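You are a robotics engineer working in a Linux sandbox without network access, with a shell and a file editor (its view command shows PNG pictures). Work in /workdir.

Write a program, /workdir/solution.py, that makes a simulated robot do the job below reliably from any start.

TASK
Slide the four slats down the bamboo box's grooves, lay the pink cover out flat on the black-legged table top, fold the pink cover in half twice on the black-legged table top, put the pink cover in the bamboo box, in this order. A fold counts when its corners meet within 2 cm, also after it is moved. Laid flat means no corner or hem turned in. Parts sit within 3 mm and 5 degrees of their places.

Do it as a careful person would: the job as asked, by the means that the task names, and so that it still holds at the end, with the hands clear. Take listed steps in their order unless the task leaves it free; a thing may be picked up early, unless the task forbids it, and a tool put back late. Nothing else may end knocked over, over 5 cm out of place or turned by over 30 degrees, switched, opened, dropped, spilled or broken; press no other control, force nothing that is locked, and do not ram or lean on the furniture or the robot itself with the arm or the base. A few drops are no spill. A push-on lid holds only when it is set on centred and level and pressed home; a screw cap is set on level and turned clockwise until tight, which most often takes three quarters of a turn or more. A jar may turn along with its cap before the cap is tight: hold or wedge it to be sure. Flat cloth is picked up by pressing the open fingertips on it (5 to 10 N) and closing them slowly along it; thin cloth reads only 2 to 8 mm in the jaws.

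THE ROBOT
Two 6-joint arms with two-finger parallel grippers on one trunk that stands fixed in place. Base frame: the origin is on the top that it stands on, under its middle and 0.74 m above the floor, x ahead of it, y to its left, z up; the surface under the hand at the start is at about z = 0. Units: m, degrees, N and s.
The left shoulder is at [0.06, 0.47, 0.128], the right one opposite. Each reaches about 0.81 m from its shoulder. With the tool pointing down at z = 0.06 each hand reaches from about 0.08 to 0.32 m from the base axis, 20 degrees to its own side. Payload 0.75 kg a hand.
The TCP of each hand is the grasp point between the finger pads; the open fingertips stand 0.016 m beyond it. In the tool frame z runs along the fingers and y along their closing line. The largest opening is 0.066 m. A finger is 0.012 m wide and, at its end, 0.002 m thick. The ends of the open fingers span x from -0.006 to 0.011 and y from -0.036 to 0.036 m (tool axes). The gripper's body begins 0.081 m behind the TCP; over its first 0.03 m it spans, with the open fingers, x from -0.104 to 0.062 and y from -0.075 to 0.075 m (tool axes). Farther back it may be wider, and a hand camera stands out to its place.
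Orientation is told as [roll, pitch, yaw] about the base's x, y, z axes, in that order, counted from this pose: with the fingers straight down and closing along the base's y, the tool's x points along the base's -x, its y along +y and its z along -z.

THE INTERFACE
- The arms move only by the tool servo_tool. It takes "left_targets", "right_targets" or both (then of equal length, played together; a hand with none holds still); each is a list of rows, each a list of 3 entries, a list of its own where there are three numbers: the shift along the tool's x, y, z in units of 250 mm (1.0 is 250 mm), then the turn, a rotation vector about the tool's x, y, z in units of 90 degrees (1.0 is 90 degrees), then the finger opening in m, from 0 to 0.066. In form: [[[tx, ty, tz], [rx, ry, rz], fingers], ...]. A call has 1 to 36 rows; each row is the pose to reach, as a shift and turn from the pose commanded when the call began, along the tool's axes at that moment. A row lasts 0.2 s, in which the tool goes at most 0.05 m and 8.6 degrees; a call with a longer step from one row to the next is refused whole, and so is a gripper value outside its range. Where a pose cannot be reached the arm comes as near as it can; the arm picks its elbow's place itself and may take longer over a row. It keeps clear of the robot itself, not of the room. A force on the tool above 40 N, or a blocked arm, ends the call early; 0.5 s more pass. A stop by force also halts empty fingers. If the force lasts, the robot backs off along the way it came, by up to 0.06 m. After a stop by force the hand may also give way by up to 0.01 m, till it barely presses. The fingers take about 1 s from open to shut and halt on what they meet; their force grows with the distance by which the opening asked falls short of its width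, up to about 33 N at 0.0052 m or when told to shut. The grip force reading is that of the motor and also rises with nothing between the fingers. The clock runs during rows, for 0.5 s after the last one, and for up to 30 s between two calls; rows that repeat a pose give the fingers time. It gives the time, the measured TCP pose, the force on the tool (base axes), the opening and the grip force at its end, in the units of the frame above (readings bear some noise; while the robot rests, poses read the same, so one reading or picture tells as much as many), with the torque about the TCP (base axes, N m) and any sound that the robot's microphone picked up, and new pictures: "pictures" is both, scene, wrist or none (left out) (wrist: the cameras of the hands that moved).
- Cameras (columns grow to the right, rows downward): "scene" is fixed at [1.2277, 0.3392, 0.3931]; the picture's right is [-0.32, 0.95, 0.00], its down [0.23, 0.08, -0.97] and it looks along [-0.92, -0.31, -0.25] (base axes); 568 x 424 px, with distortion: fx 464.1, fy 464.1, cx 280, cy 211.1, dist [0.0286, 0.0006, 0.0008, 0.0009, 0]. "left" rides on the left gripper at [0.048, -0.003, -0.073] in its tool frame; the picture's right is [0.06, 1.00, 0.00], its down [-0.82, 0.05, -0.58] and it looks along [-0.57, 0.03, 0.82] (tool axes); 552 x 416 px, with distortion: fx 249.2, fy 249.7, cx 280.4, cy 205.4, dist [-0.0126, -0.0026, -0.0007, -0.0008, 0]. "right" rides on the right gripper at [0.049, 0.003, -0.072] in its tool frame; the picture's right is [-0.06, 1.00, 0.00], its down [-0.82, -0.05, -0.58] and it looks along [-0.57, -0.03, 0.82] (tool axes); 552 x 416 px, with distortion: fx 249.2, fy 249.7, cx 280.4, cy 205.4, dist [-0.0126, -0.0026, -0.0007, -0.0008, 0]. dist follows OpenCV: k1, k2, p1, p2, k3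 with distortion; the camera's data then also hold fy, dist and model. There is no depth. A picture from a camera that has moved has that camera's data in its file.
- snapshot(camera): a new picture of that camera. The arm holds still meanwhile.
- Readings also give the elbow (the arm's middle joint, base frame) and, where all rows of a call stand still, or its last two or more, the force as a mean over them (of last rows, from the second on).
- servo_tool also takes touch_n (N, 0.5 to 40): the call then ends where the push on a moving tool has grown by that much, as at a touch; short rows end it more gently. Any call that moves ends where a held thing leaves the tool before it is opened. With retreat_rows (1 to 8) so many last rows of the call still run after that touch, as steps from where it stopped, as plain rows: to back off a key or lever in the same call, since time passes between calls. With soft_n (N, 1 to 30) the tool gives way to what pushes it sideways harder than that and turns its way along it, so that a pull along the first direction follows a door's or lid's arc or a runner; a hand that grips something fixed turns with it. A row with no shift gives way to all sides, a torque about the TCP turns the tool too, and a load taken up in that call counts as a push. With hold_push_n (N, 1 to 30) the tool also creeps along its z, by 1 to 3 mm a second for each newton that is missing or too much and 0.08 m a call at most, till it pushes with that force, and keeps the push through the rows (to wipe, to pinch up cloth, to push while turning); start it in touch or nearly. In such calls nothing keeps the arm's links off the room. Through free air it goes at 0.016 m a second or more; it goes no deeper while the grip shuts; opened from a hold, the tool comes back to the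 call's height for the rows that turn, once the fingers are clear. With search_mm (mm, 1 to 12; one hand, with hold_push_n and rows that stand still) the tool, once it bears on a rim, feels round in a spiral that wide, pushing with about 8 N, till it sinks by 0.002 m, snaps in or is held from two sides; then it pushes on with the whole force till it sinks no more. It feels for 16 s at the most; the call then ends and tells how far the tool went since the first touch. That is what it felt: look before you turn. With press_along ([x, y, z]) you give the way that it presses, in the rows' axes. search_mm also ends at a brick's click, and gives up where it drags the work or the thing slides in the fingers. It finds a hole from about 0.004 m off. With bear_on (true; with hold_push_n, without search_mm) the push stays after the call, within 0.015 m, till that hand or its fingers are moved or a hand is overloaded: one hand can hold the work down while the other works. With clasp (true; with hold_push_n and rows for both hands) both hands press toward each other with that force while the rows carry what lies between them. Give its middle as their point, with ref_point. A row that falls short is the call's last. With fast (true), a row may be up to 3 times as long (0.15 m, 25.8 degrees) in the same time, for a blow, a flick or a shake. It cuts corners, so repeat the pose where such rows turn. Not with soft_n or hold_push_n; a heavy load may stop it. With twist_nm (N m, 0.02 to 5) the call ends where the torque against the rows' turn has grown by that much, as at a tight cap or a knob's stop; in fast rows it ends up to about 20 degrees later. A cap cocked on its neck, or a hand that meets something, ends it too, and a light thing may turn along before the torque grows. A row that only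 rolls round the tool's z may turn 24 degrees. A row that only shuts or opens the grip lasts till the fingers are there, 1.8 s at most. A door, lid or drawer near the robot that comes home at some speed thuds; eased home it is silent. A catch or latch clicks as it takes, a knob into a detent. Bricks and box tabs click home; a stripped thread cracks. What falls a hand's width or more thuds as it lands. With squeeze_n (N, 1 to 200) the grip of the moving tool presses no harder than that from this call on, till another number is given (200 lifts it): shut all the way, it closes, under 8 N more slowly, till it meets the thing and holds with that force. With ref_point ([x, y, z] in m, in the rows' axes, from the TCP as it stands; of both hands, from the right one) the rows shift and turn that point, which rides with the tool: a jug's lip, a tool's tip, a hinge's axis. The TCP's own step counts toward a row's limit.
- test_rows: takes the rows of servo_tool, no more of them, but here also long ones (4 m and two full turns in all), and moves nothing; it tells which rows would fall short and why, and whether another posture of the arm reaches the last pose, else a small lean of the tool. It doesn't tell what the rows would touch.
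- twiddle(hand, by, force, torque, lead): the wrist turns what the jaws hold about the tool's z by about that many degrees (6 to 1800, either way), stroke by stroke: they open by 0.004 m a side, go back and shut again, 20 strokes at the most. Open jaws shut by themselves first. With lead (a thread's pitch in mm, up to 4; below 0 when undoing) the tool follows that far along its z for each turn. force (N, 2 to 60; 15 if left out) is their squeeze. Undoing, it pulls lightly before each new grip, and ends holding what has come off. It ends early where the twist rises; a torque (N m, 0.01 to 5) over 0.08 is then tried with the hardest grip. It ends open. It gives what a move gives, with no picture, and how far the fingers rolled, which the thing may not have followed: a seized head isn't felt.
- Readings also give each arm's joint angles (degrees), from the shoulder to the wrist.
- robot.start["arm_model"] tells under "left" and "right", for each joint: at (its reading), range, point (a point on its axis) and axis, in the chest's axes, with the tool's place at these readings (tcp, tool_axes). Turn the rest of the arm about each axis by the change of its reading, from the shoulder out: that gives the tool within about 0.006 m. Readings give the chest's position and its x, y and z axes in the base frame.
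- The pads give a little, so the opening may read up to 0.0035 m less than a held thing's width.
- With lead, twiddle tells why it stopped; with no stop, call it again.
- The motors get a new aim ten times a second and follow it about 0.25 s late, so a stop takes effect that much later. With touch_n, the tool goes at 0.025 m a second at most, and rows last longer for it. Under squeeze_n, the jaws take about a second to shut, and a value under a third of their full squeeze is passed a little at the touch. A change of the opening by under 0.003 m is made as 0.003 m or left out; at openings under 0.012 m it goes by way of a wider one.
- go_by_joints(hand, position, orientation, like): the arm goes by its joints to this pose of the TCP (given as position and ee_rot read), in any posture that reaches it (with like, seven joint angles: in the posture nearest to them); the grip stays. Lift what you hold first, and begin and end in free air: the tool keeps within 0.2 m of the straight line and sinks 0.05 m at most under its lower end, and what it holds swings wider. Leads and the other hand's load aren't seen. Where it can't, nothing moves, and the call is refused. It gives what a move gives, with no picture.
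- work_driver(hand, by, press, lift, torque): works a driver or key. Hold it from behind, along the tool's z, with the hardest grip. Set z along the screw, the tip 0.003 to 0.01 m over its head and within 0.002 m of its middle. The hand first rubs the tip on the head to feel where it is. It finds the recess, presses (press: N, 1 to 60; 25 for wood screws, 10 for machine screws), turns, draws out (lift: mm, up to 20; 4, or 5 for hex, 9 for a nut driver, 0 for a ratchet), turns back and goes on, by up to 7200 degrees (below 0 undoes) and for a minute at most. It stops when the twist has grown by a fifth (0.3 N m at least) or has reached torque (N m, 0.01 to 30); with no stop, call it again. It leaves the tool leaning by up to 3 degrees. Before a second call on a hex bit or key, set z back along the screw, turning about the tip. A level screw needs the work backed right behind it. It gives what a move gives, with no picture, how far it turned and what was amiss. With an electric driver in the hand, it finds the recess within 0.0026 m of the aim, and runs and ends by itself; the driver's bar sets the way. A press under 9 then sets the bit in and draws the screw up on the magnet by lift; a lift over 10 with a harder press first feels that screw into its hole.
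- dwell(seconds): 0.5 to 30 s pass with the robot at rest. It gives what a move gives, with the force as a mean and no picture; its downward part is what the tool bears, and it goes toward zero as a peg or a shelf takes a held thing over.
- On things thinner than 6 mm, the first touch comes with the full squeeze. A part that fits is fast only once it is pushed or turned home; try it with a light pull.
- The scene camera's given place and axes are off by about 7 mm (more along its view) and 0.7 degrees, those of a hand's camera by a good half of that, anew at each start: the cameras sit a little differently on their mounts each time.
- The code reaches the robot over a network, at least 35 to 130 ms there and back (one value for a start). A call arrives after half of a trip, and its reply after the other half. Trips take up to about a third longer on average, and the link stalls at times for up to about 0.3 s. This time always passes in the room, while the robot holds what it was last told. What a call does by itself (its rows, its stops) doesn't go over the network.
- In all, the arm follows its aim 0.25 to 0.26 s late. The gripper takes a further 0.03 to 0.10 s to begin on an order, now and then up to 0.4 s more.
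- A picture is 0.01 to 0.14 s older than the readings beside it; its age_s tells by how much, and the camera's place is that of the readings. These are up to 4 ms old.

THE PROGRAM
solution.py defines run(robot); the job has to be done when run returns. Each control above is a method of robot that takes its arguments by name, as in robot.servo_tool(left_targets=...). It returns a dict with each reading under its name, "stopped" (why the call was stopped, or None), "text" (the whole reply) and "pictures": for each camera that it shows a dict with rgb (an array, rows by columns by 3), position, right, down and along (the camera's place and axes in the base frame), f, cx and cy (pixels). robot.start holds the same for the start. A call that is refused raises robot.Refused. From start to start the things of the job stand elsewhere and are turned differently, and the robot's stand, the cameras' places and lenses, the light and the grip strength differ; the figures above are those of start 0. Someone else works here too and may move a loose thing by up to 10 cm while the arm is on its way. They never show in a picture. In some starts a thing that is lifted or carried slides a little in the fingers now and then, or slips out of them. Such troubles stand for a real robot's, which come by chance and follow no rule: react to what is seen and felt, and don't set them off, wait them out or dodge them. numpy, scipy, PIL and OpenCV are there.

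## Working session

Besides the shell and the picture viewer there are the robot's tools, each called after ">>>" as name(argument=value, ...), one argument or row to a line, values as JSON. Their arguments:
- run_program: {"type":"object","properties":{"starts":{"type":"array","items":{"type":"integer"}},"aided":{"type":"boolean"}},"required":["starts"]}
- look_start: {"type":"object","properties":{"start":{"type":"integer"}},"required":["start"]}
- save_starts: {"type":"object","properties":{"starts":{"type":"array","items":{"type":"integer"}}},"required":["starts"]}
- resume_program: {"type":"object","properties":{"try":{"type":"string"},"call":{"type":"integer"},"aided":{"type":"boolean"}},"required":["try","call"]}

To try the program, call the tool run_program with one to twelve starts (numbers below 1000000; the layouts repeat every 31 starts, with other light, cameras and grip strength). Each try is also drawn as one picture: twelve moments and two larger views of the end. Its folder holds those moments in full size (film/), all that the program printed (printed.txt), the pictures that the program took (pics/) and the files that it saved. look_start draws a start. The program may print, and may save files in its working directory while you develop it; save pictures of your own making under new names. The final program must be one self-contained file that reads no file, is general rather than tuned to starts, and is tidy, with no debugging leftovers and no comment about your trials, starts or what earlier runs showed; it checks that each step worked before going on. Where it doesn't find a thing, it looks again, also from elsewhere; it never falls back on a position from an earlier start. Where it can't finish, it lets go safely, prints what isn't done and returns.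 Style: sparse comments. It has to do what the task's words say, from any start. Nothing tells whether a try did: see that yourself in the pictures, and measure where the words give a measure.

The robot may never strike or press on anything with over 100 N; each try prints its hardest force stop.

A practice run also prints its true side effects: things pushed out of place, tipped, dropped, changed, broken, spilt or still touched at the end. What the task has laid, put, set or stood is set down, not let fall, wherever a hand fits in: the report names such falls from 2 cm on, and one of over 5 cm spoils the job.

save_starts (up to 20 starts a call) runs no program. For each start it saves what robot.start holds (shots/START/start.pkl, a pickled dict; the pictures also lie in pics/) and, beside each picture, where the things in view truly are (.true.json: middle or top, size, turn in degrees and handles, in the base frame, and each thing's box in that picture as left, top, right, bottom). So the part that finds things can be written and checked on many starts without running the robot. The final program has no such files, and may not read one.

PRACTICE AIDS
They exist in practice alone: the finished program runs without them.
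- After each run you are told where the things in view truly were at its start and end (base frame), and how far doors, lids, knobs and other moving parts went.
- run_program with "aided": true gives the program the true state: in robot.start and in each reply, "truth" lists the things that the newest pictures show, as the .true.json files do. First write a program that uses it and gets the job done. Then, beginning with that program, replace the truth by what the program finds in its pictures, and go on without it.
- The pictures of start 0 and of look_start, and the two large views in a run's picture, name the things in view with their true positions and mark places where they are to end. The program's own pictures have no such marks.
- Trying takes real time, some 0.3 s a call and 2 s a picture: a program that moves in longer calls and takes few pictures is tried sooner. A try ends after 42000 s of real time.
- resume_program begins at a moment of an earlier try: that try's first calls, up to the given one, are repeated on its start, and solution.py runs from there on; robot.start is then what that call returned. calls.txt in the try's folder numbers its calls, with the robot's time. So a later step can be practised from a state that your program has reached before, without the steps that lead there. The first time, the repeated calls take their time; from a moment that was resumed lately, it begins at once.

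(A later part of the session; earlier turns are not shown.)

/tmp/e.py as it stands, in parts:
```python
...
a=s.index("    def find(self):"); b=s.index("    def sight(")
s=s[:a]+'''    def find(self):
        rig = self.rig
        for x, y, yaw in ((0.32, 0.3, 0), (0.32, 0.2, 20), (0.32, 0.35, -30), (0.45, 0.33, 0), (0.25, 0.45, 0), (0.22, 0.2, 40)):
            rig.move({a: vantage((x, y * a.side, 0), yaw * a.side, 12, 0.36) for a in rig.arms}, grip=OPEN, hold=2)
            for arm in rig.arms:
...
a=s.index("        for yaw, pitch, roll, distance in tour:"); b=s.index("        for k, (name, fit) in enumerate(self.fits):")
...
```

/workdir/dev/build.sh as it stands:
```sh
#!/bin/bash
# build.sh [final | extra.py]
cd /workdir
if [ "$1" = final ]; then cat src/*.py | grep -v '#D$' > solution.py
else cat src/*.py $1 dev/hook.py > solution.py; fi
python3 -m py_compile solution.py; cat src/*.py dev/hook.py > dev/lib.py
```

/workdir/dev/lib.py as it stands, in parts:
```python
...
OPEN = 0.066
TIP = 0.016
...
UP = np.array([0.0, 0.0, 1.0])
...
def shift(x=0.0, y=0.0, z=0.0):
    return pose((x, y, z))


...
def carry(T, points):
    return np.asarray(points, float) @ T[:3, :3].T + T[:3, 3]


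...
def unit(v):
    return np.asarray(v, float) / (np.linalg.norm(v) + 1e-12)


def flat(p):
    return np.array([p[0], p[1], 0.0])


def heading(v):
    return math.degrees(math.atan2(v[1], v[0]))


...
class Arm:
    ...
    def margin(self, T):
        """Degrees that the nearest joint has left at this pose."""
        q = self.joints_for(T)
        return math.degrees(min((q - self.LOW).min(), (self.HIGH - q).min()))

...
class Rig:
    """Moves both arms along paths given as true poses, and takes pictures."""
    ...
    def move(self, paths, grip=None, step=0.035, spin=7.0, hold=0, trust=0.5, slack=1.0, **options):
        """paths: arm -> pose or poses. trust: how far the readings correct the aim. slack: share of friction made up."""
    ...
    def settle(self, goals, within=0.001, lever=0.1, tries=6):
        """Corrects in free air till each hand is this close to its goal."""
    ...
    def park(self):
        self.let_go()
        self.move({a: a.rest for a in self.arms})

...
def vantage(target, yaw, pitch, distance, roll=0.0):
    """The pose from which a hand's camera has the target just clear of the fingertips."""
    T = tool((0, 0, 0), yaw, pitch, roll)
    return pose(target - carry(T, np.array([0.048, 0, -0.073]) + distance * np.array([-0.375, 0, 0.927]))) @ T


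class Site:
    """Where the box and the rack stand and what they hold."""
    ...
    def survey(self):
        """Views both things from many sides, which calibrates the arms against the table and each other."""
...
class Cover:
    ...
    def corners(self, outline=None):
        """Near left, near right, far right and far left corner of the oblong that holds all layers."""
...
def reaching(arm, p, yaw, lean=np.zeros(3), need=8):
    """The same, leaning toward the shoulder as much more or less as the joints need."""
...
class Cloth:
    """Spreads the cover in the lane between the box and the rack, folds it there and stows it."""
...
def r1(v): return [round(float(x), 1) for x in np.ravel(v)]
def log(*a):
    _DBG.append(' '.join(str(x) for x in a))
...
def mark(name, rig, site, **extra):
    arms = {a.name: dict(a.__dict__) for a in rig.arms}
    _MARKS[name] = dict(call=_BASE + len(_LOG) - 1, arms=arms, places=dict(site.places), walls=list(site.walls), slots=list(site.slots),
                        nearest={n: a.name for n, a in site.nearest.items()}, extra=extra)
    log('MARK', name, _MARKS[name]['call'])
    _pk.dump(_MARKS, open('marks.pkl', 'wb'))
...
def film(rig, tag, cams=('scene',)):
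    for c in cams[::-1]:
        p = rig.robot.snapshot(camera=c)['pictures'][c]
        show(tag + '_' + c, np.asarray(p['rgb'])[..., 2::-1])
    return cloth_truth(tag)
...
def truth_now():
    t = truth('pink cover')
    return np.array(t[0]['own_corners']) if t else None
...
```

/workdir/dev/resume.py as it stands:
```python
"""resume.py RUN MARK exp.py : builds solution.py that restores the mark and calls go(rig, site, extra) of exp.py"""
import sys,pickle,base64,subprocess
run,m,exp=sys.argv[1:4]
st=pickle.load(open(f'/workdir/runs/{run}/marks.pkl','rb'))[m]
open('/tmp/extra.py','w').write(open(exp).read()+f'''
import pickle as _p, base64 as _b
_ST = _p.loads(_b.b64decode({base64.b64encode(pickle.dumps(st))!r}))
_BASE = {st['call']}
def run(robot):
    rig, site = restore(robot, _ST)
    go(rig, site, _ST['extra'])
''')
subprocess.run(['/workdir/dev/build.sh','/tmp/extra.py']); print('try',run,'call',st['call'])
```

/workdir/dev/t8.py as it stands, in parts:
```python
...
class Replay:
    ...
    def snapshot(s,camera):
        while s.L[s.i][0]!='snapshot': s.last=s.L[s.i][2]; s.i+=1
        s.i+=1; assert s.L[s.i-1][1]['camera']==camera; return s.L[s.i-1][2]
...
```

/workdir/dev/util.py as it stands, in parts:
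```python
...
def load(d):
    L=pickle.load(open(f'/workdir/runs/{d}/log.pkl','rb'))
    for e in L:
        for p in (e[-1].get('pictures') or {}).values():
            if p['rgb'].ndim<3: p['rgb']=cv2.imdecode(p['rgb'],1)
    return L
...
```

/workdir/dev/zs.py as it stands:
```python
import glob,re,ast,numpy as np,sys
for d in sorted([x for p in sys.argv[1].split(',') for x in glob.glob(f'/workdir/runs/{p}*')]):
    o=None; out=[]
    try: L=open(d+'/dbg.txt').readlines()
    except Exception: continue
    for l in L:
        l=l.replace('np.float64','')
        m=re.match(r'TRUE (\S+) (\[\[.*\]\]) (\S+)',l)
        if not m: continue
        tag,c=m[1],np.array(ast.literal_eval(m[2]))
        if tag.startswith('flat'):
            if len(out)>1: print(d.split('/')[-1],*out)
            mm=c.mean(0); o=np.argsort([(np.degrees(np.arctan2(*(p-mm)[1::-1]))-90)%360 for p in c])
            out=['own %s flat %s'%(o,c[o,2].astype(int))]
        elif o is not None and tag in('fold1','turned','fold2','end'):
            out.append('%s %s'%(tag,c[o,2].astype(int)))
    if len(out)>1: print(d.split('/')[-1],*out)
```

```bash
cd /workdir && cat dev/hook.py; cat src/10_geom.py; grep -n "def vantage" -A14 src/*.py; cat exp/tstow.py; for s in 84 85 86 90 91 92 93 94; do python3 -c "
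import pickle; m=pickle.load(open('runs/073_start$s/marks.pkl','rb')); print($s, {k:v['call'] for k,v in m.items()})"; done
```

```text
import pickle as _pk, time as _tm
_LOG = []; _DBG = []
def r1(v): return [round(float(x), 1) for x in np.ravel(v)]
def log(*a):
    _DBG.append(' '.join(str(x) for x in a))
def show(name, im):
    cv2.imwrite(f'd_{len(_LOG):03d}_{name}.png', im)
def draw(fit, k=1):
    v = fit.view
    im = cv2.resize(v.rgb[..., ::-1], None, fx=k, fy=k, interpolation=cv2.INTER_CUBIC)
    ok = fit.shape.visible(carry(inv(fit.T), v.T[:3, 3]))
    for u in v.pixels(carry(fit.T, fit.shape.P[ok])): cv2.circle(im, tuple(int(round(x)) for x in (u + .5) * k - .5), 0 if k < 3 else 1, (255, 255, 0), -1)
    return im
def truth(name):
    for kind, kw, rep in _LOG[::-1]:
        t = [x for x in rep.get('truth', []) if x['name'] == name and 'top' not in x]
        if t or rep.get('pictures'): return t
    return []
class _Rec:
    def __init__(s, robot):
        s.r = robot; s.start = robot.start; s.Refused = robot.Refused; _LOG.append(('start', {}, dict(robot.start)))
    def __getattr__(s, n):
        def f(**kw):
            rep = getattr(s.r, n)(**kw); _LOG.append((n, kw, dict(rep)))
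            if n == 'snapshot': log('  snap', len(_LOG) - 1, kw['camera'])
            return rep
        return f
_run = run
def run(robot):
    t0 = _tm.time()
    try: _run(_Rec(robot))
    except Exception:
        import traceback; log(traceback.format_exc()); print(traceback.format_exc()[-120:])
    finally:
        log('real time', round(_tm.time() - t0), 'cpu', round(_tm.process_time()))
        open('dbg.txt', 'w').write('\n'.join(_DBG) + '\n')
        for n, kw, rep in _LOG:
            if rep.get('pictures'): rep['pictures'] = {c: dict(p, rgb=cv2.imencode('.png', np.asarray(p['rgb']))[1]) for c, p in rep['pictures'].items()}
        _pk.dump(_LOG, open('log.pkl', 'wb'))
_MARKS = {}
_BASE = globals().get('_BASE', 0)
def mark(name, rig, site, **extra):
    arms = {a.name: dict(a.__dict__) for a in rig.arms}
    _MARKS[name] = dict(call=_BASE + len(_LOG) - 1, arms=arms, places=dict(site.places), walls=list(site.walls), slots=list(site.slots),
                        nearest={n: a.name for n, a in site.nearest.items()}, extra=extra)
    log('MARK', name, _MARKS[name]['call'])
    _pk.dump(_MARKS, open('marks.pkl', 'wb'))
def restore(robot, st):
    rig = Rig.__new__(Rig); rig.robot = robot; rig.stopped = None
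    for n, d in st['arms'].items():
        a = Arm.__new__(Arm); a.__dict__.update(d); a.rest = tool((0.3, 0.38 * a.side, 0.24)); setattr(rig, n, a)
    rig.arms = [rig.left, rig.right]
    site = Site(rig); site.places = dict(st['places']); site.walls = list(st['walls']); site.slots = list(st['slots'])
    site.nearest = {n: getattr(rig, a) for n, a in st['nearest'].items()}
    return rig, site
def cloth_truth(tag=''):
    t = truth('pink cover')
    if t:
        log('TRUE', tag, (np.array(t[0]['own_corners']) * 1e3).round().astype(int).tolist(), t[0]['lies_open'], t[0]['top_z'], {k: v for k, v in t[0].items() if k not in ('name', 'centre', 'corners', 'own_corners', 'lies_open', 'top_z', 'box')})
        return np.array(t[0]['own_corners'])
def film(rig, tag, cams=('scene',)):
    for c in cams[::-1]:
        p = rig.robot.snapshot(camera=c)['pictures'][c]
        show(tag + '_' + c, np.asarray(p['rgb'])[..., 2::-1])
    return cloth_truth(tag)
def peek(rig, tag, cams=('scene',)):
    return film(rig, tag, cams)
def top_view(cover, views, z=0.005, box=(0.06, 0.56, -0.31, 0.21), res=0.00125):
    X, Y = np.meshgrid(np.arange(box[0], box[1], res), np.arange(box[2], box[3], res), indexing='ij')
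    G = np.stack([X, Y, 0 * X + z], -1); im = np.zeros(G.shape, np.uint8); near = np.full(X.shape, np.inf)
    for v in views:
        uv, d = v.pixels(G), np.linalg.norm(G - v.T[:3, 3], axis=2)
        ok = v.inside(uv) & (sample(v.hidden, uv) < 0.01) & (d < near)
        near[ok] = d[ok]; im[ok] = sample(v.rgb, uv)[ok][:, ::-1]
    px = lambda p: (int(round((p[1] - box[2]) / res)), int(round((p[0] - box[0]) / res)))
    for p, h in zip(cover.outline[::2], cover.hem[::2]): cv2.circle(im, px(p), 0, (0, 160, 0) if h else (0, 0, 255), -1)
    return im, px
def seen(tag, cover, views, cloth):
    im, px = top_view(cover, views, cover.z, *([(0.06, 0.56, -0.62, -0.1)] if tag == 'end' else [])); c = cover.corners()
    if tag == 'fold1' and np.linalg.norm(c[0] - c[1]) < np.linalg.norm(c[1] - c[2]): tag = 'turned'
    t = cloth_truth(tag)
    log('SEEN', tag, len(views), (cover.corners()[:, :2] * 1e3).round().astype(int).tolist(), (cover.face()[:, :2] * 1e3).round().astype(int).tolist())
    if t is not None:
        for p in t: cv2.circle(im, px(p), 3, (255, 0, 0), 1)
    show('top_' + tag, im[::-1, ::-1].copy())
    keep(tag, views, t, cloth)
    mark(tag, cloth.rig, cloth.site, lane=cloth.lane)
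def stray_seen(S, rig, site):
    out = []
    for v, m in zip(S.views, S.maps):
        im = v.rgb[..., ::-1].copy(); im[m > 0.5] = im[m > 0.5] // 2 + [0, 100, 0]; im[np.abs(m) < 0.05] //= 2
        for u in v.pixels(carry(S.T, slat_shape(v, S.T).P)): cv2.circle(im, tuple(u.round().astype(int).tolist()), 1, (255, 255, 0), -1)
        out.append(im[:300, 60:500])
    show('stray', np.hstack(out[:4]))
    ts = sorted(truth('side slat'), key=lambda t: np.linalg.norm(S.T[:3, 3] - t['centre']))[:1]
    log('CLOSE', S.support.round(2), r1(S.T[:3, 3] * 1e3), [(r1((S.T[:3, 3] - t['centre']) * 1e3), round(wrap(heading(S.T[:3, 0]) - t['yaw'], 180), 1), round(abs(wrap(math.degrees(math.acos(S.T[2, 2])), 180))), round(abs(wrap(t['tilt'], 180)))) for t in ts])
    mark('stray%d' % len(_MARKS), rig, site)
def keep(tag, views, t, cloth, **more):
    vs = [dict(png=cv2.imencode('.png', v.rgb)[1], T=v.T, K=v.K, dist=v.dist, hidden=cv2.imencode('.png', v.hidden.astype(np.uint8))[1]) for v in views]
    _pk.dump(dict(tag=tag, views=vs, truth=t, box=cloth.site.places['box'], **more), open(f'k_{len(_LOG):04d}_{tag}.pkl', 'wb'))
def unkeep(f):
    d = _pk.load(open(f, 'rb')); out = []
    for x in d['views']:
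        v = View.__new__(View); v.rgb = cv2.imdecode(x['png'], 1); v.T, v.K, v.dist = x['T'], x['K'], x['dist']
        v.hidden = cv2.imdecode(x['hidden'], 0).astype(np.float32); v.image = cv2.GaussianBlur(v.rgb.astype(np.float32), (0, 0), 0.7)
        v.height, v.width = v.rgb.shape[:2]; out.append(v)
    d['views'] = out
    return d
def truth_now():
    t = truth('pink cover')
    return np.array(t[0]['own_corners']) if t else None
def gap_seen(view, P, face, corners):
    im = cv2.resize(view.rgb[..., ::-1], None, fx=2, fy=2, interpolation=cv2.INTER_CUBIC); px = lambda p: tuple(((view.pixels(p) + .5) * 2).round().astype(int).tolist())
    for p in np.vstack([P[::3], face[::3]]): cv2.circle(im, px(p), 0, (0, 160, 0), -1)
    for p in corners: cv2.circle(im, px(p), 5, (0, 0, 255), 1)
    t = truth_now()
    if t is not None:
        for p in t: cv2.circle(im, px(p), 2, (255, 0, 0), -1)
    g = np.linalg.norm(corners[:, None] - corners, axis=2).max()
    log('GAP', round(g * 1e3, 1), r1((corners[1:] - corners[0])[:, :2] * 1e3))
    globals()['_GAPIM'] = cv2.getRectSubPix(im, (220, 220), tuple(map(float, px(corners[0]))))
    if _LOG: show('gap', _GAPIM)
"""Builds the bamboo box from its four slats, then spreads, folds and stows the pink cover."""
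import itertools
import math

import cv2
import numpy as np

OPEN = 0.066
TIP = 0.016
DOWN = np.diag([-1.0, 1.0, -1.0])
UP = np.array([0.0, 0.0, 1.0])


class Failed(Exception):
    """The job can't be finished."""


class Slipped(Exception):
    """What was carried has left the hand."""


# ---------------------------------------------------------------- geometry

def rot(v):
    return cv2.Rodrigues(np.asarray(v, float))[0]


def rotvec(R):
    w = np.array([R[2, 1] - R[1, 2], R[0, 2] - R[2, 0], R[1, 0] - R[0, 1]]) / 2
    sin, cos = np.linalg.norm(w), (np.trace(R) - 1) / 2
    if sin > 1e-6:
        return w * math.atan2(sin, cos) / sin
    return w if cos > 0 else cv2.Rodrigues(np.ascontiguousarray(R))[0].ravel()


def pose(p=(0, 0, 0), R=None):
    T = np.eye(4)
    T[:3, 3] = p
    if R is not None:
        T[:3, :3] = R
    return T


def shift(x=0.0, y=0.0, z=0.0):
    return pose((x, y, z))


def turn(roll=0.0, pitch=0.0, yaw=0.0):
    r, p, y = np.radians([roll, pitch, yaw])
    return pose(R=rot([0, 0, y]) @ rot([0, p, 0]) @ rot([r, 0, 0]))


def tool(p, yaw=0.0, pitch=0.0, roll=0.0):
    return pose(p, turn(roll, pitch, yaw)[:3, :3] @ DOWN)


def inv(T):
    return pose(-T[:3, :3].T @ T[:3, 3], T[:3, :3].T)


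def nudge(v):
    return pose(v[:3], rot(v[3:]))


def gap(A, B):
    """The shift and turn from pose A to pose B, in A's axes."""
    D = inv(A) @ B
    return np.r_[D[:3, 3], rotvec(D[:3, :3])]


def carry(T, points):
    return np.asarray(points, float) @ T[:3, :3].T + T[:3, 3]


def skew(v):
    return np.array([[0, -v[2], v[1]], [v[2], 0, -v[0]], [-v[1], v[0], 0]])


def adjoint(T):
    R = T[:3, :3]
    return np.block([[R, skew(T[:3, 3]) @ R], [np.zeros((3, 3)), R]])


def spread(mm, degrees):
    return np.diag(np.r_[np.ones(3) * mm / 1000, np.radians(np.ones(3) * degrees)] ** 2)


def unit(v):
    return np.asarray(v, float) / (np.linalg.norm(v) + 1e-12)


def flat(p):
    return np.array([p[0], p[1], 0.0])


def heading(v):
    return math.degrees(math.atan2(v[1], v[0]))


def wrap(degrees, period=360.0):
    return (degrees + period / 2) % period - period / 2


def on_table(T):
    return shift(T[0, 3], T[1, 3]) @ turn(yaw=heading(T[:3, 0]))


src/35_survey.py:3:def vantage(target, yaw, pitch, distance, roll=0.0):
src/35_survey.py-4-    """The pose from which a hand's camera has the target just clear of the fingertips."""
src/35_survey.py-5-    T = tool((0, 0, 0), yaw, pitch, roll)
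src/35_survey.py-6-    return pose(target - carry(T, np.array([0.048, 0, -0.073]) + distance * np.array([-0.375, 0, 0.927]))) @ T
src/35_survey.py-7-
src/35_survey.py-8-
src/35_survey.py-9-class Site:
src/35_survey.py-10-    """Where the box and the rack stand and what they hold."""
src/35_survey.py-11-    PERIOD = {'box': 90, 'rack': 180}
src/35_survey.py-12-
src/35_survey.py-13-    def __init__(self, rig):
src/35_survey.py-14-        self.rig = rig
src/35_survey.py-15-        self.places, self.nearest, self.fits = {}, {}, []
src/35_survey.py-16-        self.walls, self.slots = [], [0, 1, 2, 3]
src/35_survey.py-17-
class _Done(Exception): pass
def tstow(self, cover, v):
    rig, arm, c = self.rig, self.taker, cover.corners()
    out = unit(unit(c[0] - c[1]) + unit(c[2] - c[1]))
    rig.move({self.giver: self.giver.rest})
    Bite.KINDS[4] = (OPEN, 0.062 if v in 'HI' else 0.058, 16 if v in 'GI' else 10, 38 if v in 'FI' else 20, 0)
    bite = Bite(arm, c[1] + [0.002 * (v in 'HI'), -0.002 * (v in 'HI'), 0], out, 135, 4)
    if not self.pinch([bite]): return False
    pin = flat(bite.pin)
    if v == 'D':
        self.follow([{arm: reaching(arm, pin + 0.019 * UP, bite.yaw, -8 * out)}], step=0.012, hold=1)
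        self.release({arm: -0.3 * out}, 0.03); return True
    self.follow([{arm: reaching(arm, pin + s * out + z * UP, bite.yaw)} for s, z in ((0.06, 0.15), (0.11, 0.23), (0.11, 0.3))], step=0.018)
    way = unit([1, 1, 0]); yaw, end = bite.yaw + wrap(heading(way) - heading(out)), np.array([0.125, -0.14, 0]) + bite.depth * way
    low = {'E': 0.042, 'B': 0.02}.get(v, 0.028)
    path = [{arm: reaching(arm, end + s * way + z * UP, yaw, -lean * way)} for s, z, lean in
            ((0.17, 0.295, 0), (0.205, 0.235, 0), (0.15, 0.19, 0), (0.08, 0.125, 5), (0.025, 0.06, 8), (0, low, 8))]
    self.follow(path[:1], step=0.025, hold=4)
    self.follow(path[1:2], step=0.02, hold=3)
    self.follow(path[2:], step=0.012, hold=1)
    if v == 'B':
        ws = np.linspace(0.012, 0.06, 9); sg = np.sign(arm.goal[:3, 1] @ way)
        rig.move({arm: [arm.goal @ shift(y=-sg * (w - 0.009) / 2) for w in np.r_[0.009, ws[:-1]]]}, grip=ws.tolist(), trust=0)
        rig.move({arm: shift(z=0.07) @ arm.goal}, step=0.012, trust=0)
    else: self.release({arm: -0.3 * way}, 0.03)
    return True
def run(robot):
    rig = Rig(robot); site = Site(rig); site.survey()
    cloth = Cloth(rig, site); cloth.make_room(); cloth.limit = 0.04
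    k0 = int(abs(robot.start['left_position'][0]) * 1e4)
    cloth.stow = lambda c: True; cloth.is_stowed = lambda: True
    cloth.finish(0)
    for k in range(12):
        cover = cloth.look(0.018, 'again'); v = 'AFGHI'[(k0 + k) % 5]
        if not 0.9 < cover.area * 4 / SIDE ** 2 < 1.3: break
        try: log('TSTOW', v, tstow(cloth, cover, v))
        except Slipped: log('TSTOW', v, 'slip'); cloth.let_go()
    cloth.look(0.018, 'again')
84 {'slats': 228, 'flat0': 234, 'flat1': 388, 'fold1': 625, 'turned': 635, 'fold2': 652, 'end': 676, 'flat2': 446, 'flat3': 461, 'flat4': 525, 'flat5': 540, 'flat6': 553, 'flat7': 582, 'flat8': 611}
85 {'slats': 216, 'flat0': 222, 'flat1': 325, 'fold1': 1040, 'flat2': 341, 'flat3': 356, 'flat4': 439, 'turned': 937, 'fold2': 957, 'flat5': 493, 'flat6': 576, 'flat7': 590, 'flat8': 604, 'flat9': 628, 'flat10': 722, 'flat11': 736, 'flat12': 788, 'flat13': 803, 'flat14': 856, 'flat15': 883, 'flat16': 898, 'flat17': 996, 'end': 980, 'flat18': 1011, 'flat19': 1143}
86 {'slats': 230, 'flat0': 236, 'flat1': 355, 'fold1': 409, 'turned': 419, 'fold2': 436, 'end': 460, 'flat2': 368, 'flat3': 382, 'flat4': 397}
90 {'slats': 225, 'flat0': 228, 'flat1': 323, 'fold1': 533, 'turned': 543, 'fold2': 563, 'end': 584, 'flat2': 353, 'flat3': 368, 'flat4': 504, 'flat5': 519}
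91 {'slats': 229, 'flat0': 232, 'flat1': 444, 'fold1': 749, 'turned': 759, 'fold2': 776, 'end': 800, 'flat2': 458, 'flat3': 473, 'flat4': 487, 'flat5': 544, 'flat6': 596, 'flat7': 611, 'flat8': 705, 'flat9': 720, 'flat10': 735}
92 {'slats': 281, 'flat0': 287, 'flat1': 380, 'fold1': 476, 'turned': 486, 'fold2': 503, 'end': 525, 'flat2': 395, 'flat3': 407, 'flat4': 422, 'flat5': 450, 'flat6': 462}
93 {'slats': 222, 'flat0': 228, 'flat1': 243, 'fold1': 463, 'flat2': 406, 'turned': 473, 'fold2': 490, 'end': 514, 'flat3': 421, 'flat4': 435, 'flat5': 449}
94 {'slats': 252, 'flat0': 255, 'flat1': 385, 'fold1': 802, 'turned': 812, 'fold2': 829, 'end': 852, 'flat2': 433, 'flat3': 448, 'flat4': 463, 'flat5': 478, 'flat6': 550, 'flat7': 599, 'flat8': 625, 'flat9': 651, 'flat10': 666, 'flat11': 723, 'flat12': 759, 'flat13': 773, 'flat14': 788}
```

```bash
cd /workdir && cat > exp/k0.py <<'E'
def run(robot):
    globals()['peek'] = lambda *a, **k: None
    rig = Rig(robot); site = Site(rig); site.survey()
    cloth = Cloth(rig, site); cloth.limit = 0.03
    def stop(cover):
        mark('ready', rig, site, lane=cloth.lane, corners=cover.corners())
        c = truth_now(); p = c.mean(0); a = rig.right
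        rig.move({rig.left: rig.left.rest})
        for k, (yaw, pitch) in enumerate(((90, -35), (60, -35), (120, -35), (90, -50))):
            T = vantage(p, yaw, pitch, 0.125)
            print(yaw, pitch, a.margin(T), T[:3, 3])
            if a.margin(T) > 0 and T[2, 3] > 0.035:
                rig.move({a: [shift(z=0.05) @ T, T]}, grip=OPEN, hold=2); film(rig, 'side%d' % k, ('right',))
        return True
    cloth.stow = stop; cloth.is_stowed = lambda: True
    cloth.run()
E
dev/build.sh exp/k0.py
```

```text
(no output)
```

>>> run_program(
  starts=[0],
  aided=true,
)

```text
start 0: the program ran to its end; ended at 209 s after 119 calls; force stops 0; side effects: none; picture: runs/075_start0/film.png
truly, at the start (base frame, m): side slat middle [0.304, 0.346, 0.034], turned -12.0 degrees; side slat middle [0.293, 0.298, 0.034], turned -12.0 degrees; side slat middle [0.282, 0.249, 0.034], turned -12.0 degrees; side slat middle [0.271, 0.2, 0.034], turned -12.0 degrees; pink cover middle [0.355, -0.059, 0.021], its own corners [[0.281, 0.054, 0.04], [0.318, -0.106, 0.003], [0.369, -0.193, 0.003], [0.449, 0.079, 0.01]], 32% lying open; bamboo box top [0.305, -0.4, 0.009], turned 0.0 degrees; bamboo box middle [0.305, -0.4, 0.031], turned -90.0 degrees; slat insert middle [0.288, 0.273, 0.012], turned -102.0 degrees; yellow t-shirt middle [0.594, -0.5, 0.035], its own corners (two of the hem, then the upper outer ends) [[0.513, -0.495, 0.002], [0.589, -0.477, 0.001], [0.61, -0.598, 0.001], [0.533, -0.427, 0.003]], the middle of its top edge [0.686, -0.552, 0.002], 17% lying open
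truly, at the end (base frame, m): side slat middle [0.299, 0.373, 0.034], turned -11.0 degrees; side slat middle [0.289, 0.324, 0.034], turned -11.0 degrees; side slat middle [0.28, 0.275, 0.034], turned -11.0 degrees; side slat middle [0.271, 0.226, 0.034], turned -11.0 degrees; pink cover middle [0.21, -0.04, 0.012], its own corners [[0.124, -0.131, 0.007], [0.122, -0.129, 0.028], [0.115, -0.13, 0.016], [0.115, -0.125, 0.01]], 26% lying open; black-legged table top top [0.29, -0.05, 0.0], turned -90.0 degrees; bamboo box top [0.305, -0.4, 0.009], turned 0.0 degrees; slat insert middle [0.285, 0.3, 0.012], turned -101.0 degrees; bamboo box middle [0.305, -0.4, 0.031], turned -90.0 degrees
90 -35 7.451406289535513 [ 0.119      -0.15242054  0.05101642]
60 -35 16.657861304850908 [ 0.10716473 -0.14924929  0.05101642]
120 -35 30.042276242694726 [ 0.13083527 -0.14924929  0.05101642]
90 -50 10.144642319381061 [ 0.119      -0.16087102  0.04367132]
```

```bash
cd /workdir && python3 dev/zs.py 075; python3 -c "
import cv2,glob,numpy as np
fs=sorted(glob.glob('runs/075_start0/d_*side*'))
ims=[cv2.resize(cv2.imread(f)[20:260,120:440],None,fx=2,fy=2,interpolation=cv2.INTER_CUBIC) for f in fs]
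cv2.imwrite('/tmp/m.png',np.vstack([np.hstack(ims[:2]),np.hstack(ims[2:])]))"
```

```text
075_start0 own [0 1 2 3] flat [14  3  8  3] fold1 [10  3 18 17] turned [ 9  3 18 17] fold2 [ 7 28 16 10]
```

View /tmp/m.png

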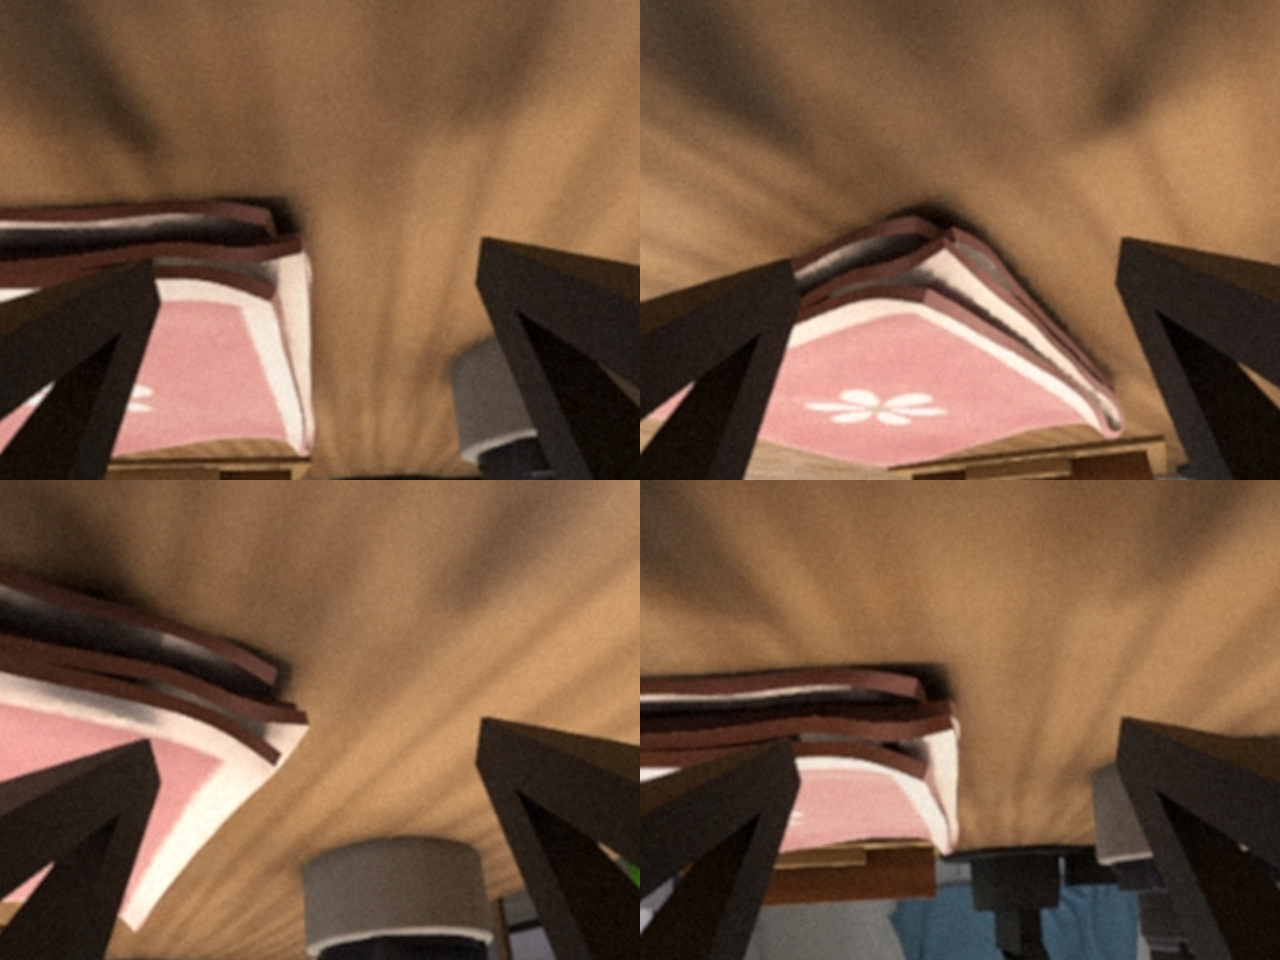

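```bash
cd /workdir && cat > exp/k1.py <<'E'
def stack(rig, tag):
    rig.robot.snapshot(camera='scene')
    c = truth_now() * 1e3; c = c[np.argsort(c[:, 2])]
    print(tag, 'z', c[:, 2].round().astype(int).tolist(), 'xy', (c[1:, :2] - c[0, :2]).round().astype(int).tolist(), '3d %.1f' % np.linalg.norm(c[:, None] - c, axis=2).max())
    return c / 1e3
def go(rig, site, extra):
    cloth = Cloth(rig, site); cloth.lane = extra['lane']; arm = cloth.taker
    rig.move({cloth.giver: cloth.giver.rest})
    c = stack(rig, 'start'); u = unit((1, 1, 0))
    T = lambda s, z: reaching(arm, flat(c[3]) + s * u + z * UP, 45)
    def over(s, grip=0.0):
        rig.move({arm: [T(s, 0.08), T(s, 0.045)]}, grip=grip); rig.settle({arm: T(s, 0.045)}, 0.0015, tries=3)
    over(0.005); rig.move({arm: T(0.005, 0.008)}, step=0.004); rig.robot.dwell(seconds=30); stack(rig, ' under')
    rig.move({arm: T(0.005, 0.08)}, step=0.006, hold=3); c = stack(rig, 'long press')
    rig.robot.dwell(seconds=30); c = stack(rig, 'wait')
    for z in (0.021, 0.017, 0.013, 0.009):
        over(0.05); rig.move({arm: [T(0.05, z), T(-0.012, z)]}, step=0.004); print('  tip z', carry(arm.pose, (0, 0, TIP))[2])
        rig.move({arm: [T(-0.03, z), T(-0.03, 0.08)]}, step=0.006, hold=3); c = stack(rig, 'stroke %g' % z)
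    for s, z in ((0.0, 0.004), (-0.003, 0.004), (0.003, 0.002)):
        over(s); rig.move({arm: T(s, z)}, step=0.004, hold=3); stack(rig, ' under')
        rig.move({arm: [T(s - 0.03, z), T(s - 0.03, 0.08)]}, step=0.006, hold=3); c = stack(rig, 'press+out %g %g' % (s, z))
E
python3 dev/resume.py 075_start0 ready exp/k1.py
```

```text
try 075_start0 call 110
```

>>> resume_program(
  try="075_start0",
  call=110,
  aided=true,
)

```text
start 0: the program ran to its end; ended at 347 s after 59 calls; force stops 0; side effects: headrest cover is still touched; picture: runs/076_start0/film.png
truly, at the start (base frame, m): side slat middle [0.304, 0.346, 0.034], turned -12.0 degrees; side slat middle [0.293, 0.298, 0.034], turned -12.0 degrees; side slat middle [0.282, 0.249, 0.034], turned -12.0 degrees; side slat middle [0.271, 0.2, 0.034], turned -12.0 degrees; pink cover middle [0.355, -0.059, 0.021], its own corners [[0.281, 0.054, 0.04], [0.318, -0.106, 0.003], [0.369, -0.193, 0.003], [0.449, 0.079, 0.01]], 32% lying open; bamboo box top [0.305, -0.4, 0.009], turned 0.0 degrees; bamboo box middle [0.305, -0.4, 0.031], turned -90.0 degrees; slat insert middle [0.288, 0.273, 0.012], turned -102.0 degrees; yellow t-shirt middle [0.594, -0.5, 0.035], its own corners (two of the hem, then the upper outer ends) [[0.513, -0.495, 0.002], [0.589, -0.477, 0.001], [0.61, -0.598, 0.001], [0.533, -0.427, 0.003]], the middle of its top edge [0.686, -0.552, 0.002], 17% lying open
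truly, at the end (base frame, m): side slat middle [0.299, 0.373, 0.034], turned -11.0 degrees; side slat middle [0.289, 0.324, 0.034], turned -11.0 degrees; side slat middle [0.28, 0.275, 0.034], turned -11.0 degrees; side slat middle [0.271, 0.226, 0.034], turned -11.0 degrees; pink cover middle [-0.014, -0.253, 0.012], its own corners [[-0.095, -0.346, 0.003], [-0.099, -0.346, 0.011], [-0.103, -0.345, 0.004], [-0.102, -0.338, 0.003]], 26% lying open; black-legged table top top [0.29, -0.05, 0.0], turned -90.0 degrees; bamboo box top [0.305, -0.4, 0.009], turned 0.0 degrees; slat insert middle [0.285, 0.3, 0.012], turned -101.0 degrees; bamboo box middle [0.305, -0.4, 0.031], turned -90.0 degrees
start z [7, 10, 16, 28] xy [[-9, 6], [-9, 1], [-2, 2]] 3d 21.2
 under z [1, 1, 2, 5] xy [[-7, 6], [-7, 1], [-1, 2]] 3d 9.2
long press z [6, 9, 14, 23] xy [[-8, 6], [-9, 1], [-4, 1]] 3d 17.5
wait z [6, 9, 14, 23] xy [[-8, 6], [-9, 1], [-4, 1]] 3d 17.5
  tip z 0.01795850011828569
stroke 0.021 z [6, 9, 14, 24] xy [[-7, 6], [-8, 1], [-3, 1]] 3d 18.3
  tip z 0.01627283800053474
stroke 0.017 z [6, 9, 14, 24] xy [[-8, 6], [-9, 1], [-3, 1]] 3d 18.3
  tip z 0.01341057279979965
stroke 0.013 z [6, 9, 14, 24] xy [[-8, 6], [-8, 0], [-3, 0]] 3d 18.2
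  tip z 0.012276886442214488
stroke 0.009 z [6, 9, 14, 24] xy [[-8, 6], [-8, 0], [-3, 0]] 3d 18.2
 under z [2, 3, 3, 10] xy [[-8, 2], [-8, 8], [-3, 1]] 3d 11.4
press+out 0 0.004 z [5, 8, 13, 22] xy [[-8, 6], [-9, 0], [-4, -1]] 3d 17.5
 under z [3, 3, 5, 12] xy [[-7, 6], [-7, 0], [-3, -1]] 3d 12.1
press+out -0.003 0.004 z [5, 8, 13, 22] xy [[-8, 6], [-9, 0], [-4, -1]] 3d 17.5
 under z [1, 1, 1, 6] xy [[-6, 1], [-6, 6], [-2, 0]] 3d 8.8
press+out 0.003 0.002 z [3, 3, 4, 11] xy [[-7, 8], [-8, 1], [-4, 0]] 3d 11.7
```

```bash
cd /workdir && cat > exp/kk.py <<'E'
def stack(rig, tag):
    rig.robot.snapshot(camera='scene')
    c = truth_now() * 1e3; c = c[np.argsort(c[:, 2])]
    print(tag, 'z', c[:, 2].round().astype(int).tolist(), 'xy', (c[1:, :2] - c[0, :2]).round().astype(int).tolist(), '3d %.1f' % np.linalg.norm(c[:, None] - c, axis=2).max())
    return c / 1e3
E
cat exp/kk.py > exp/k2.py; cat >> exp/k2.py <<'E'
def go(rig, site, extra):
    cloth = Cloth(rig, site); cloth.lane = extra['lane']; arm = cloth.taker
    rig.move({cloth.giver: cloth.giver.rest})
    c = stack(rig, 'start'); u = unit((1, 1, 0))
    T = lambda s, z: reaching(arm, flat(c[3]) + s * u + z * UP, 45)
    def over(s, grip=0.0):
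        rig.move({arm: [T(s, 0.08), T(s, 0.045)]}, grip=grip); rig.settle({arm: T(s, 0.045)}, 0.0015, tries=3)
    for s, z, t in ((0.005, 0.008, 0), (0.005, 0.008, 0), (0.005, 0.008, 5), (0.005, 0.008, 30), (0.005, 0.008, 120), (0.015, 0.006, 30), (0.025, 0.006, 30), (0.04, 0.006, 30), (0.0, 0.004, 60)):
        over(s); rig.move({arm: T(s, z)}, step=0.004); f = arm.force[2]; zz = carry(arm.pose, (0, 0, TIP))[2]
        left = t
        while left > 0: rig.robot.dwell(seconds=min(30, left)); left -= 30
        rig.move({arm: T(s, 0.08)}, step=0.006, hold=3); c = stack(rig, 'press %g %g %gs f%.0f z%.0f' % (s, z, t, f, zz * 1e3))
E
python3 dev/resume.py 075_start0 ready exp/k2.py
```

```text
try 075_start0 call 110
```

>>> resume_program(
  try="075_start0",
  call=110,
  aided=true,
)

```text
start 0: the program ran to its end; ended at 593 s after 66 calls; force stops 0; side effects: none; picture: runs/077_start0/film.png
truly, at the start (base frame, m): side slat middle [0.304, 0.346, 0.034], turned -12.0 degrees; side slat middle [0.293, 0.298, 0.034], turned -12.0 degrees; side slat middle [0.282, 0.249, 0.034], turned -12.0 degrees; side slat middle [0.271, 0.2, 0.034], turned -12.0 degrees; pink cover middle [0.355, -0.059, 0.021], its own corners [[0.281, 0.054, 0.04], [0.318, -0.106, 0.003], [0.369, -0.193, 0.003], [0.449, 0.079, 0.01]], 32% lying open; bamboo box top [0.305, -0.4, 0.009], turned 0.0 degrees; bamboo box middle [0.305, -0.4, 0.031], turned -90.0 degrees; slat insert middle [0.288, 0.273, 0.012], turned -102.0 degrees; yellow t-shirt middle [0.594, -0.5, 0.035], its own corners (two of the hem, then the upper outer ends) [[0.513, -0.495, 0.002], [0.589, -0.477, 0.001], [0.61, -0.598, 0.001], [0.533, -0.427, 0.003]], the middle of its top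 edge [0.686, -0.552, 0.002], 17% lying open
truly, at the end (base frame, m): side slat middle [0.299, 0.373, 0.034], turned -11.0 degrees; side slat middle [0.289, 0.324, 0.034], turned -11.0 degrees; side slat middle [0.28, 0.275, 0.034], turned -11.0 degrees; side slat middle [0.271, 0.226, 0.034], turned -11.0 degrees; pink cover middle [0.21, -0.04, 0.012], its own corners [[0.123, -0.13, 0.005], [0.121, -0.133, 0.02], [0.117, -0.127, 0.013], [0.116, -0.123, 0.008]], 26% lying open; black-legged table top top [0.29, -0.05, 0.0], turned -90.0 degrees; bamboo box top [0.305, -0.4, 0.009], turned 0.0 degrees; slat insert middle [0.285, 0.3, 0.012], turned -101.0 degrees; bamboo box middle [0.305, -0.4, 0.031], turned -90.0 degrees
start z [7, 10, 16, 28] xy [[-9, 6], [-9, 1], [-2, 2]] 3d 21.2
press 0.005 0.008 0s f8 z10 z [6, 9, 14, 24] xy [[-8, 6], [-8, 1], [-4, 1]] 3d 18.5
press 0.005 0.008 0s f5 z7 z [6, 8, 13, 20] xy [[-7, 6], [-8, 0], [-3, 0]] 3d 14.3
press 0.005 0.008 5s f6 z9 z [5, 8, 13, 20] xy [[-8, 6], [-8, 0], [-4, -1]] 3d 15.6
press 0.005 0.008 30s f7 z9 z [5, 8, 13, 20] xy [[-8, 6], [-8, 0], [-4, -2]] 3d 15.7
press 0.005 0.008 120s f4 z9 z [6, 8, 13, 20] xy [[-7, 6], [-7, 2], [-4, -3]] 3d 15.3
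press 0.015 0.006 30s f13 z10 z [5, 8, 13, 21] xy [[-8, 6], [-7, 2], [-4, -4]] 3d 17.0
press 0.025 0.006 30s f20 z11 z [5, 8, 13, 20] xy [[-8, 6], [-7, 2], [-4, -3]] 3d 15.8
press 0.04 0.006 30s f17 z12 z [5, 8, 13, 21] xy [[-7, 7], [-7, 2], [-3, -3]] 3d 16.9
press 0 0.004 60s f2 z4 z [5, 8, 13, 20] xy [[-7, 7], [-6, 3], [-2, -3]] 3d 16.4
```

```bash
cd /workdir && cat > exp/k3.py <<'E'
def stack(rig, tag, tip=None):
    rig.robot.snapshot(camera='scene')
    c = truth_now() * 1e3; c = c[np.argsort(c[:, 2])]
    log('STACK', tag, 'z', c[:, 2].round().astype(int).tolist(), 'xy', (c[1:, :2] - c[0, :2]).round().astype(int).tolist(), '3d %.1f' % np.linalg.norm(c[:, None] - c, axis=2).max(), 'tb %.1f' % np.linalg.norm(c[0] - c[3]), '' if tip is None else r1(tip[:2] * 1e3 - c[3, :2]))
    return c / 1e3
def pat(self, cover, k, var):
    rig, arm, c = self.rig, self.taker, cover.corners()
    out = unit(unit(c[k] - c[k - 1]) + unit(c[k] - c[k - 3]))
    tip = flat(_TOP[0]) + (cover.z - 0.018) * UP
    stack(rig, 'before ' + var, tip)
    yaw = heading(-out) + (90 if var == 'across' else 0)
    T = lambda s, z: reaching(arm, tip - s * out + z * UP, yaw)
    rig.move({arm: [T(0.012, 0.09), T(0.012, 0.04)]}, grip=0.0); rig.settle({arm: T(0.012, 0.04)}, 0.0015, tries=3)
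    for s in (0.012, 0.009, 0.006, 0.003, 0.0, -0.003, -0.006):
        rig.move({arm: [T(s, 0.04), T(s, 0.005)]}, step=0.005); f = arm.force[2]; p = carry(arm.pose, (0, 0, TIP)) - tip
        rig.move({arm: T(s, 0.04)}, step=0.01, hold=1); stack(rig, ' s%d f%.0f at %d,%d,%d' % (s * 1e3, f, -p @ out * 1e3, p @ np.cross(UP, out) * 1e3, p[2] * 1e3))
    rig.move({arm: T(0, 0.1)})
def run(robot):
    globals()['peek'] = lambda *a, **k: None
    g0 = gap_seen
    def g1(view, P, face, corners): globals()['_TOP'] = corners; g0(view, P, face, corners)
    globals()['gap_seen'] = g1
    var = ('along', 'across')[int(abs(robot.start['left_position'][0]) * 1e4) % 2]
    rig = Rig(robot); site = Site(rig); site.survey()
    cloth = Cloth(rig, site); cloth.limit = 0.025
    cm = cloth.corners_meet
    def meet(cover, watched):
        ok = cm(cover, watched)
        if ok and cover.z > 0.015:
            mark('pat%d' % (cover.z * 1e3), rig, site, lane=cloth.lane, top=_TOP[0])
            pat(cloth, cover, watched[cloth.taker], var)
        return ok
    cloth.corners_meet = meet
    cloth.run(); rig.park()
E
dev/build.sh exp/k3.py
```

```text
(no output)
```

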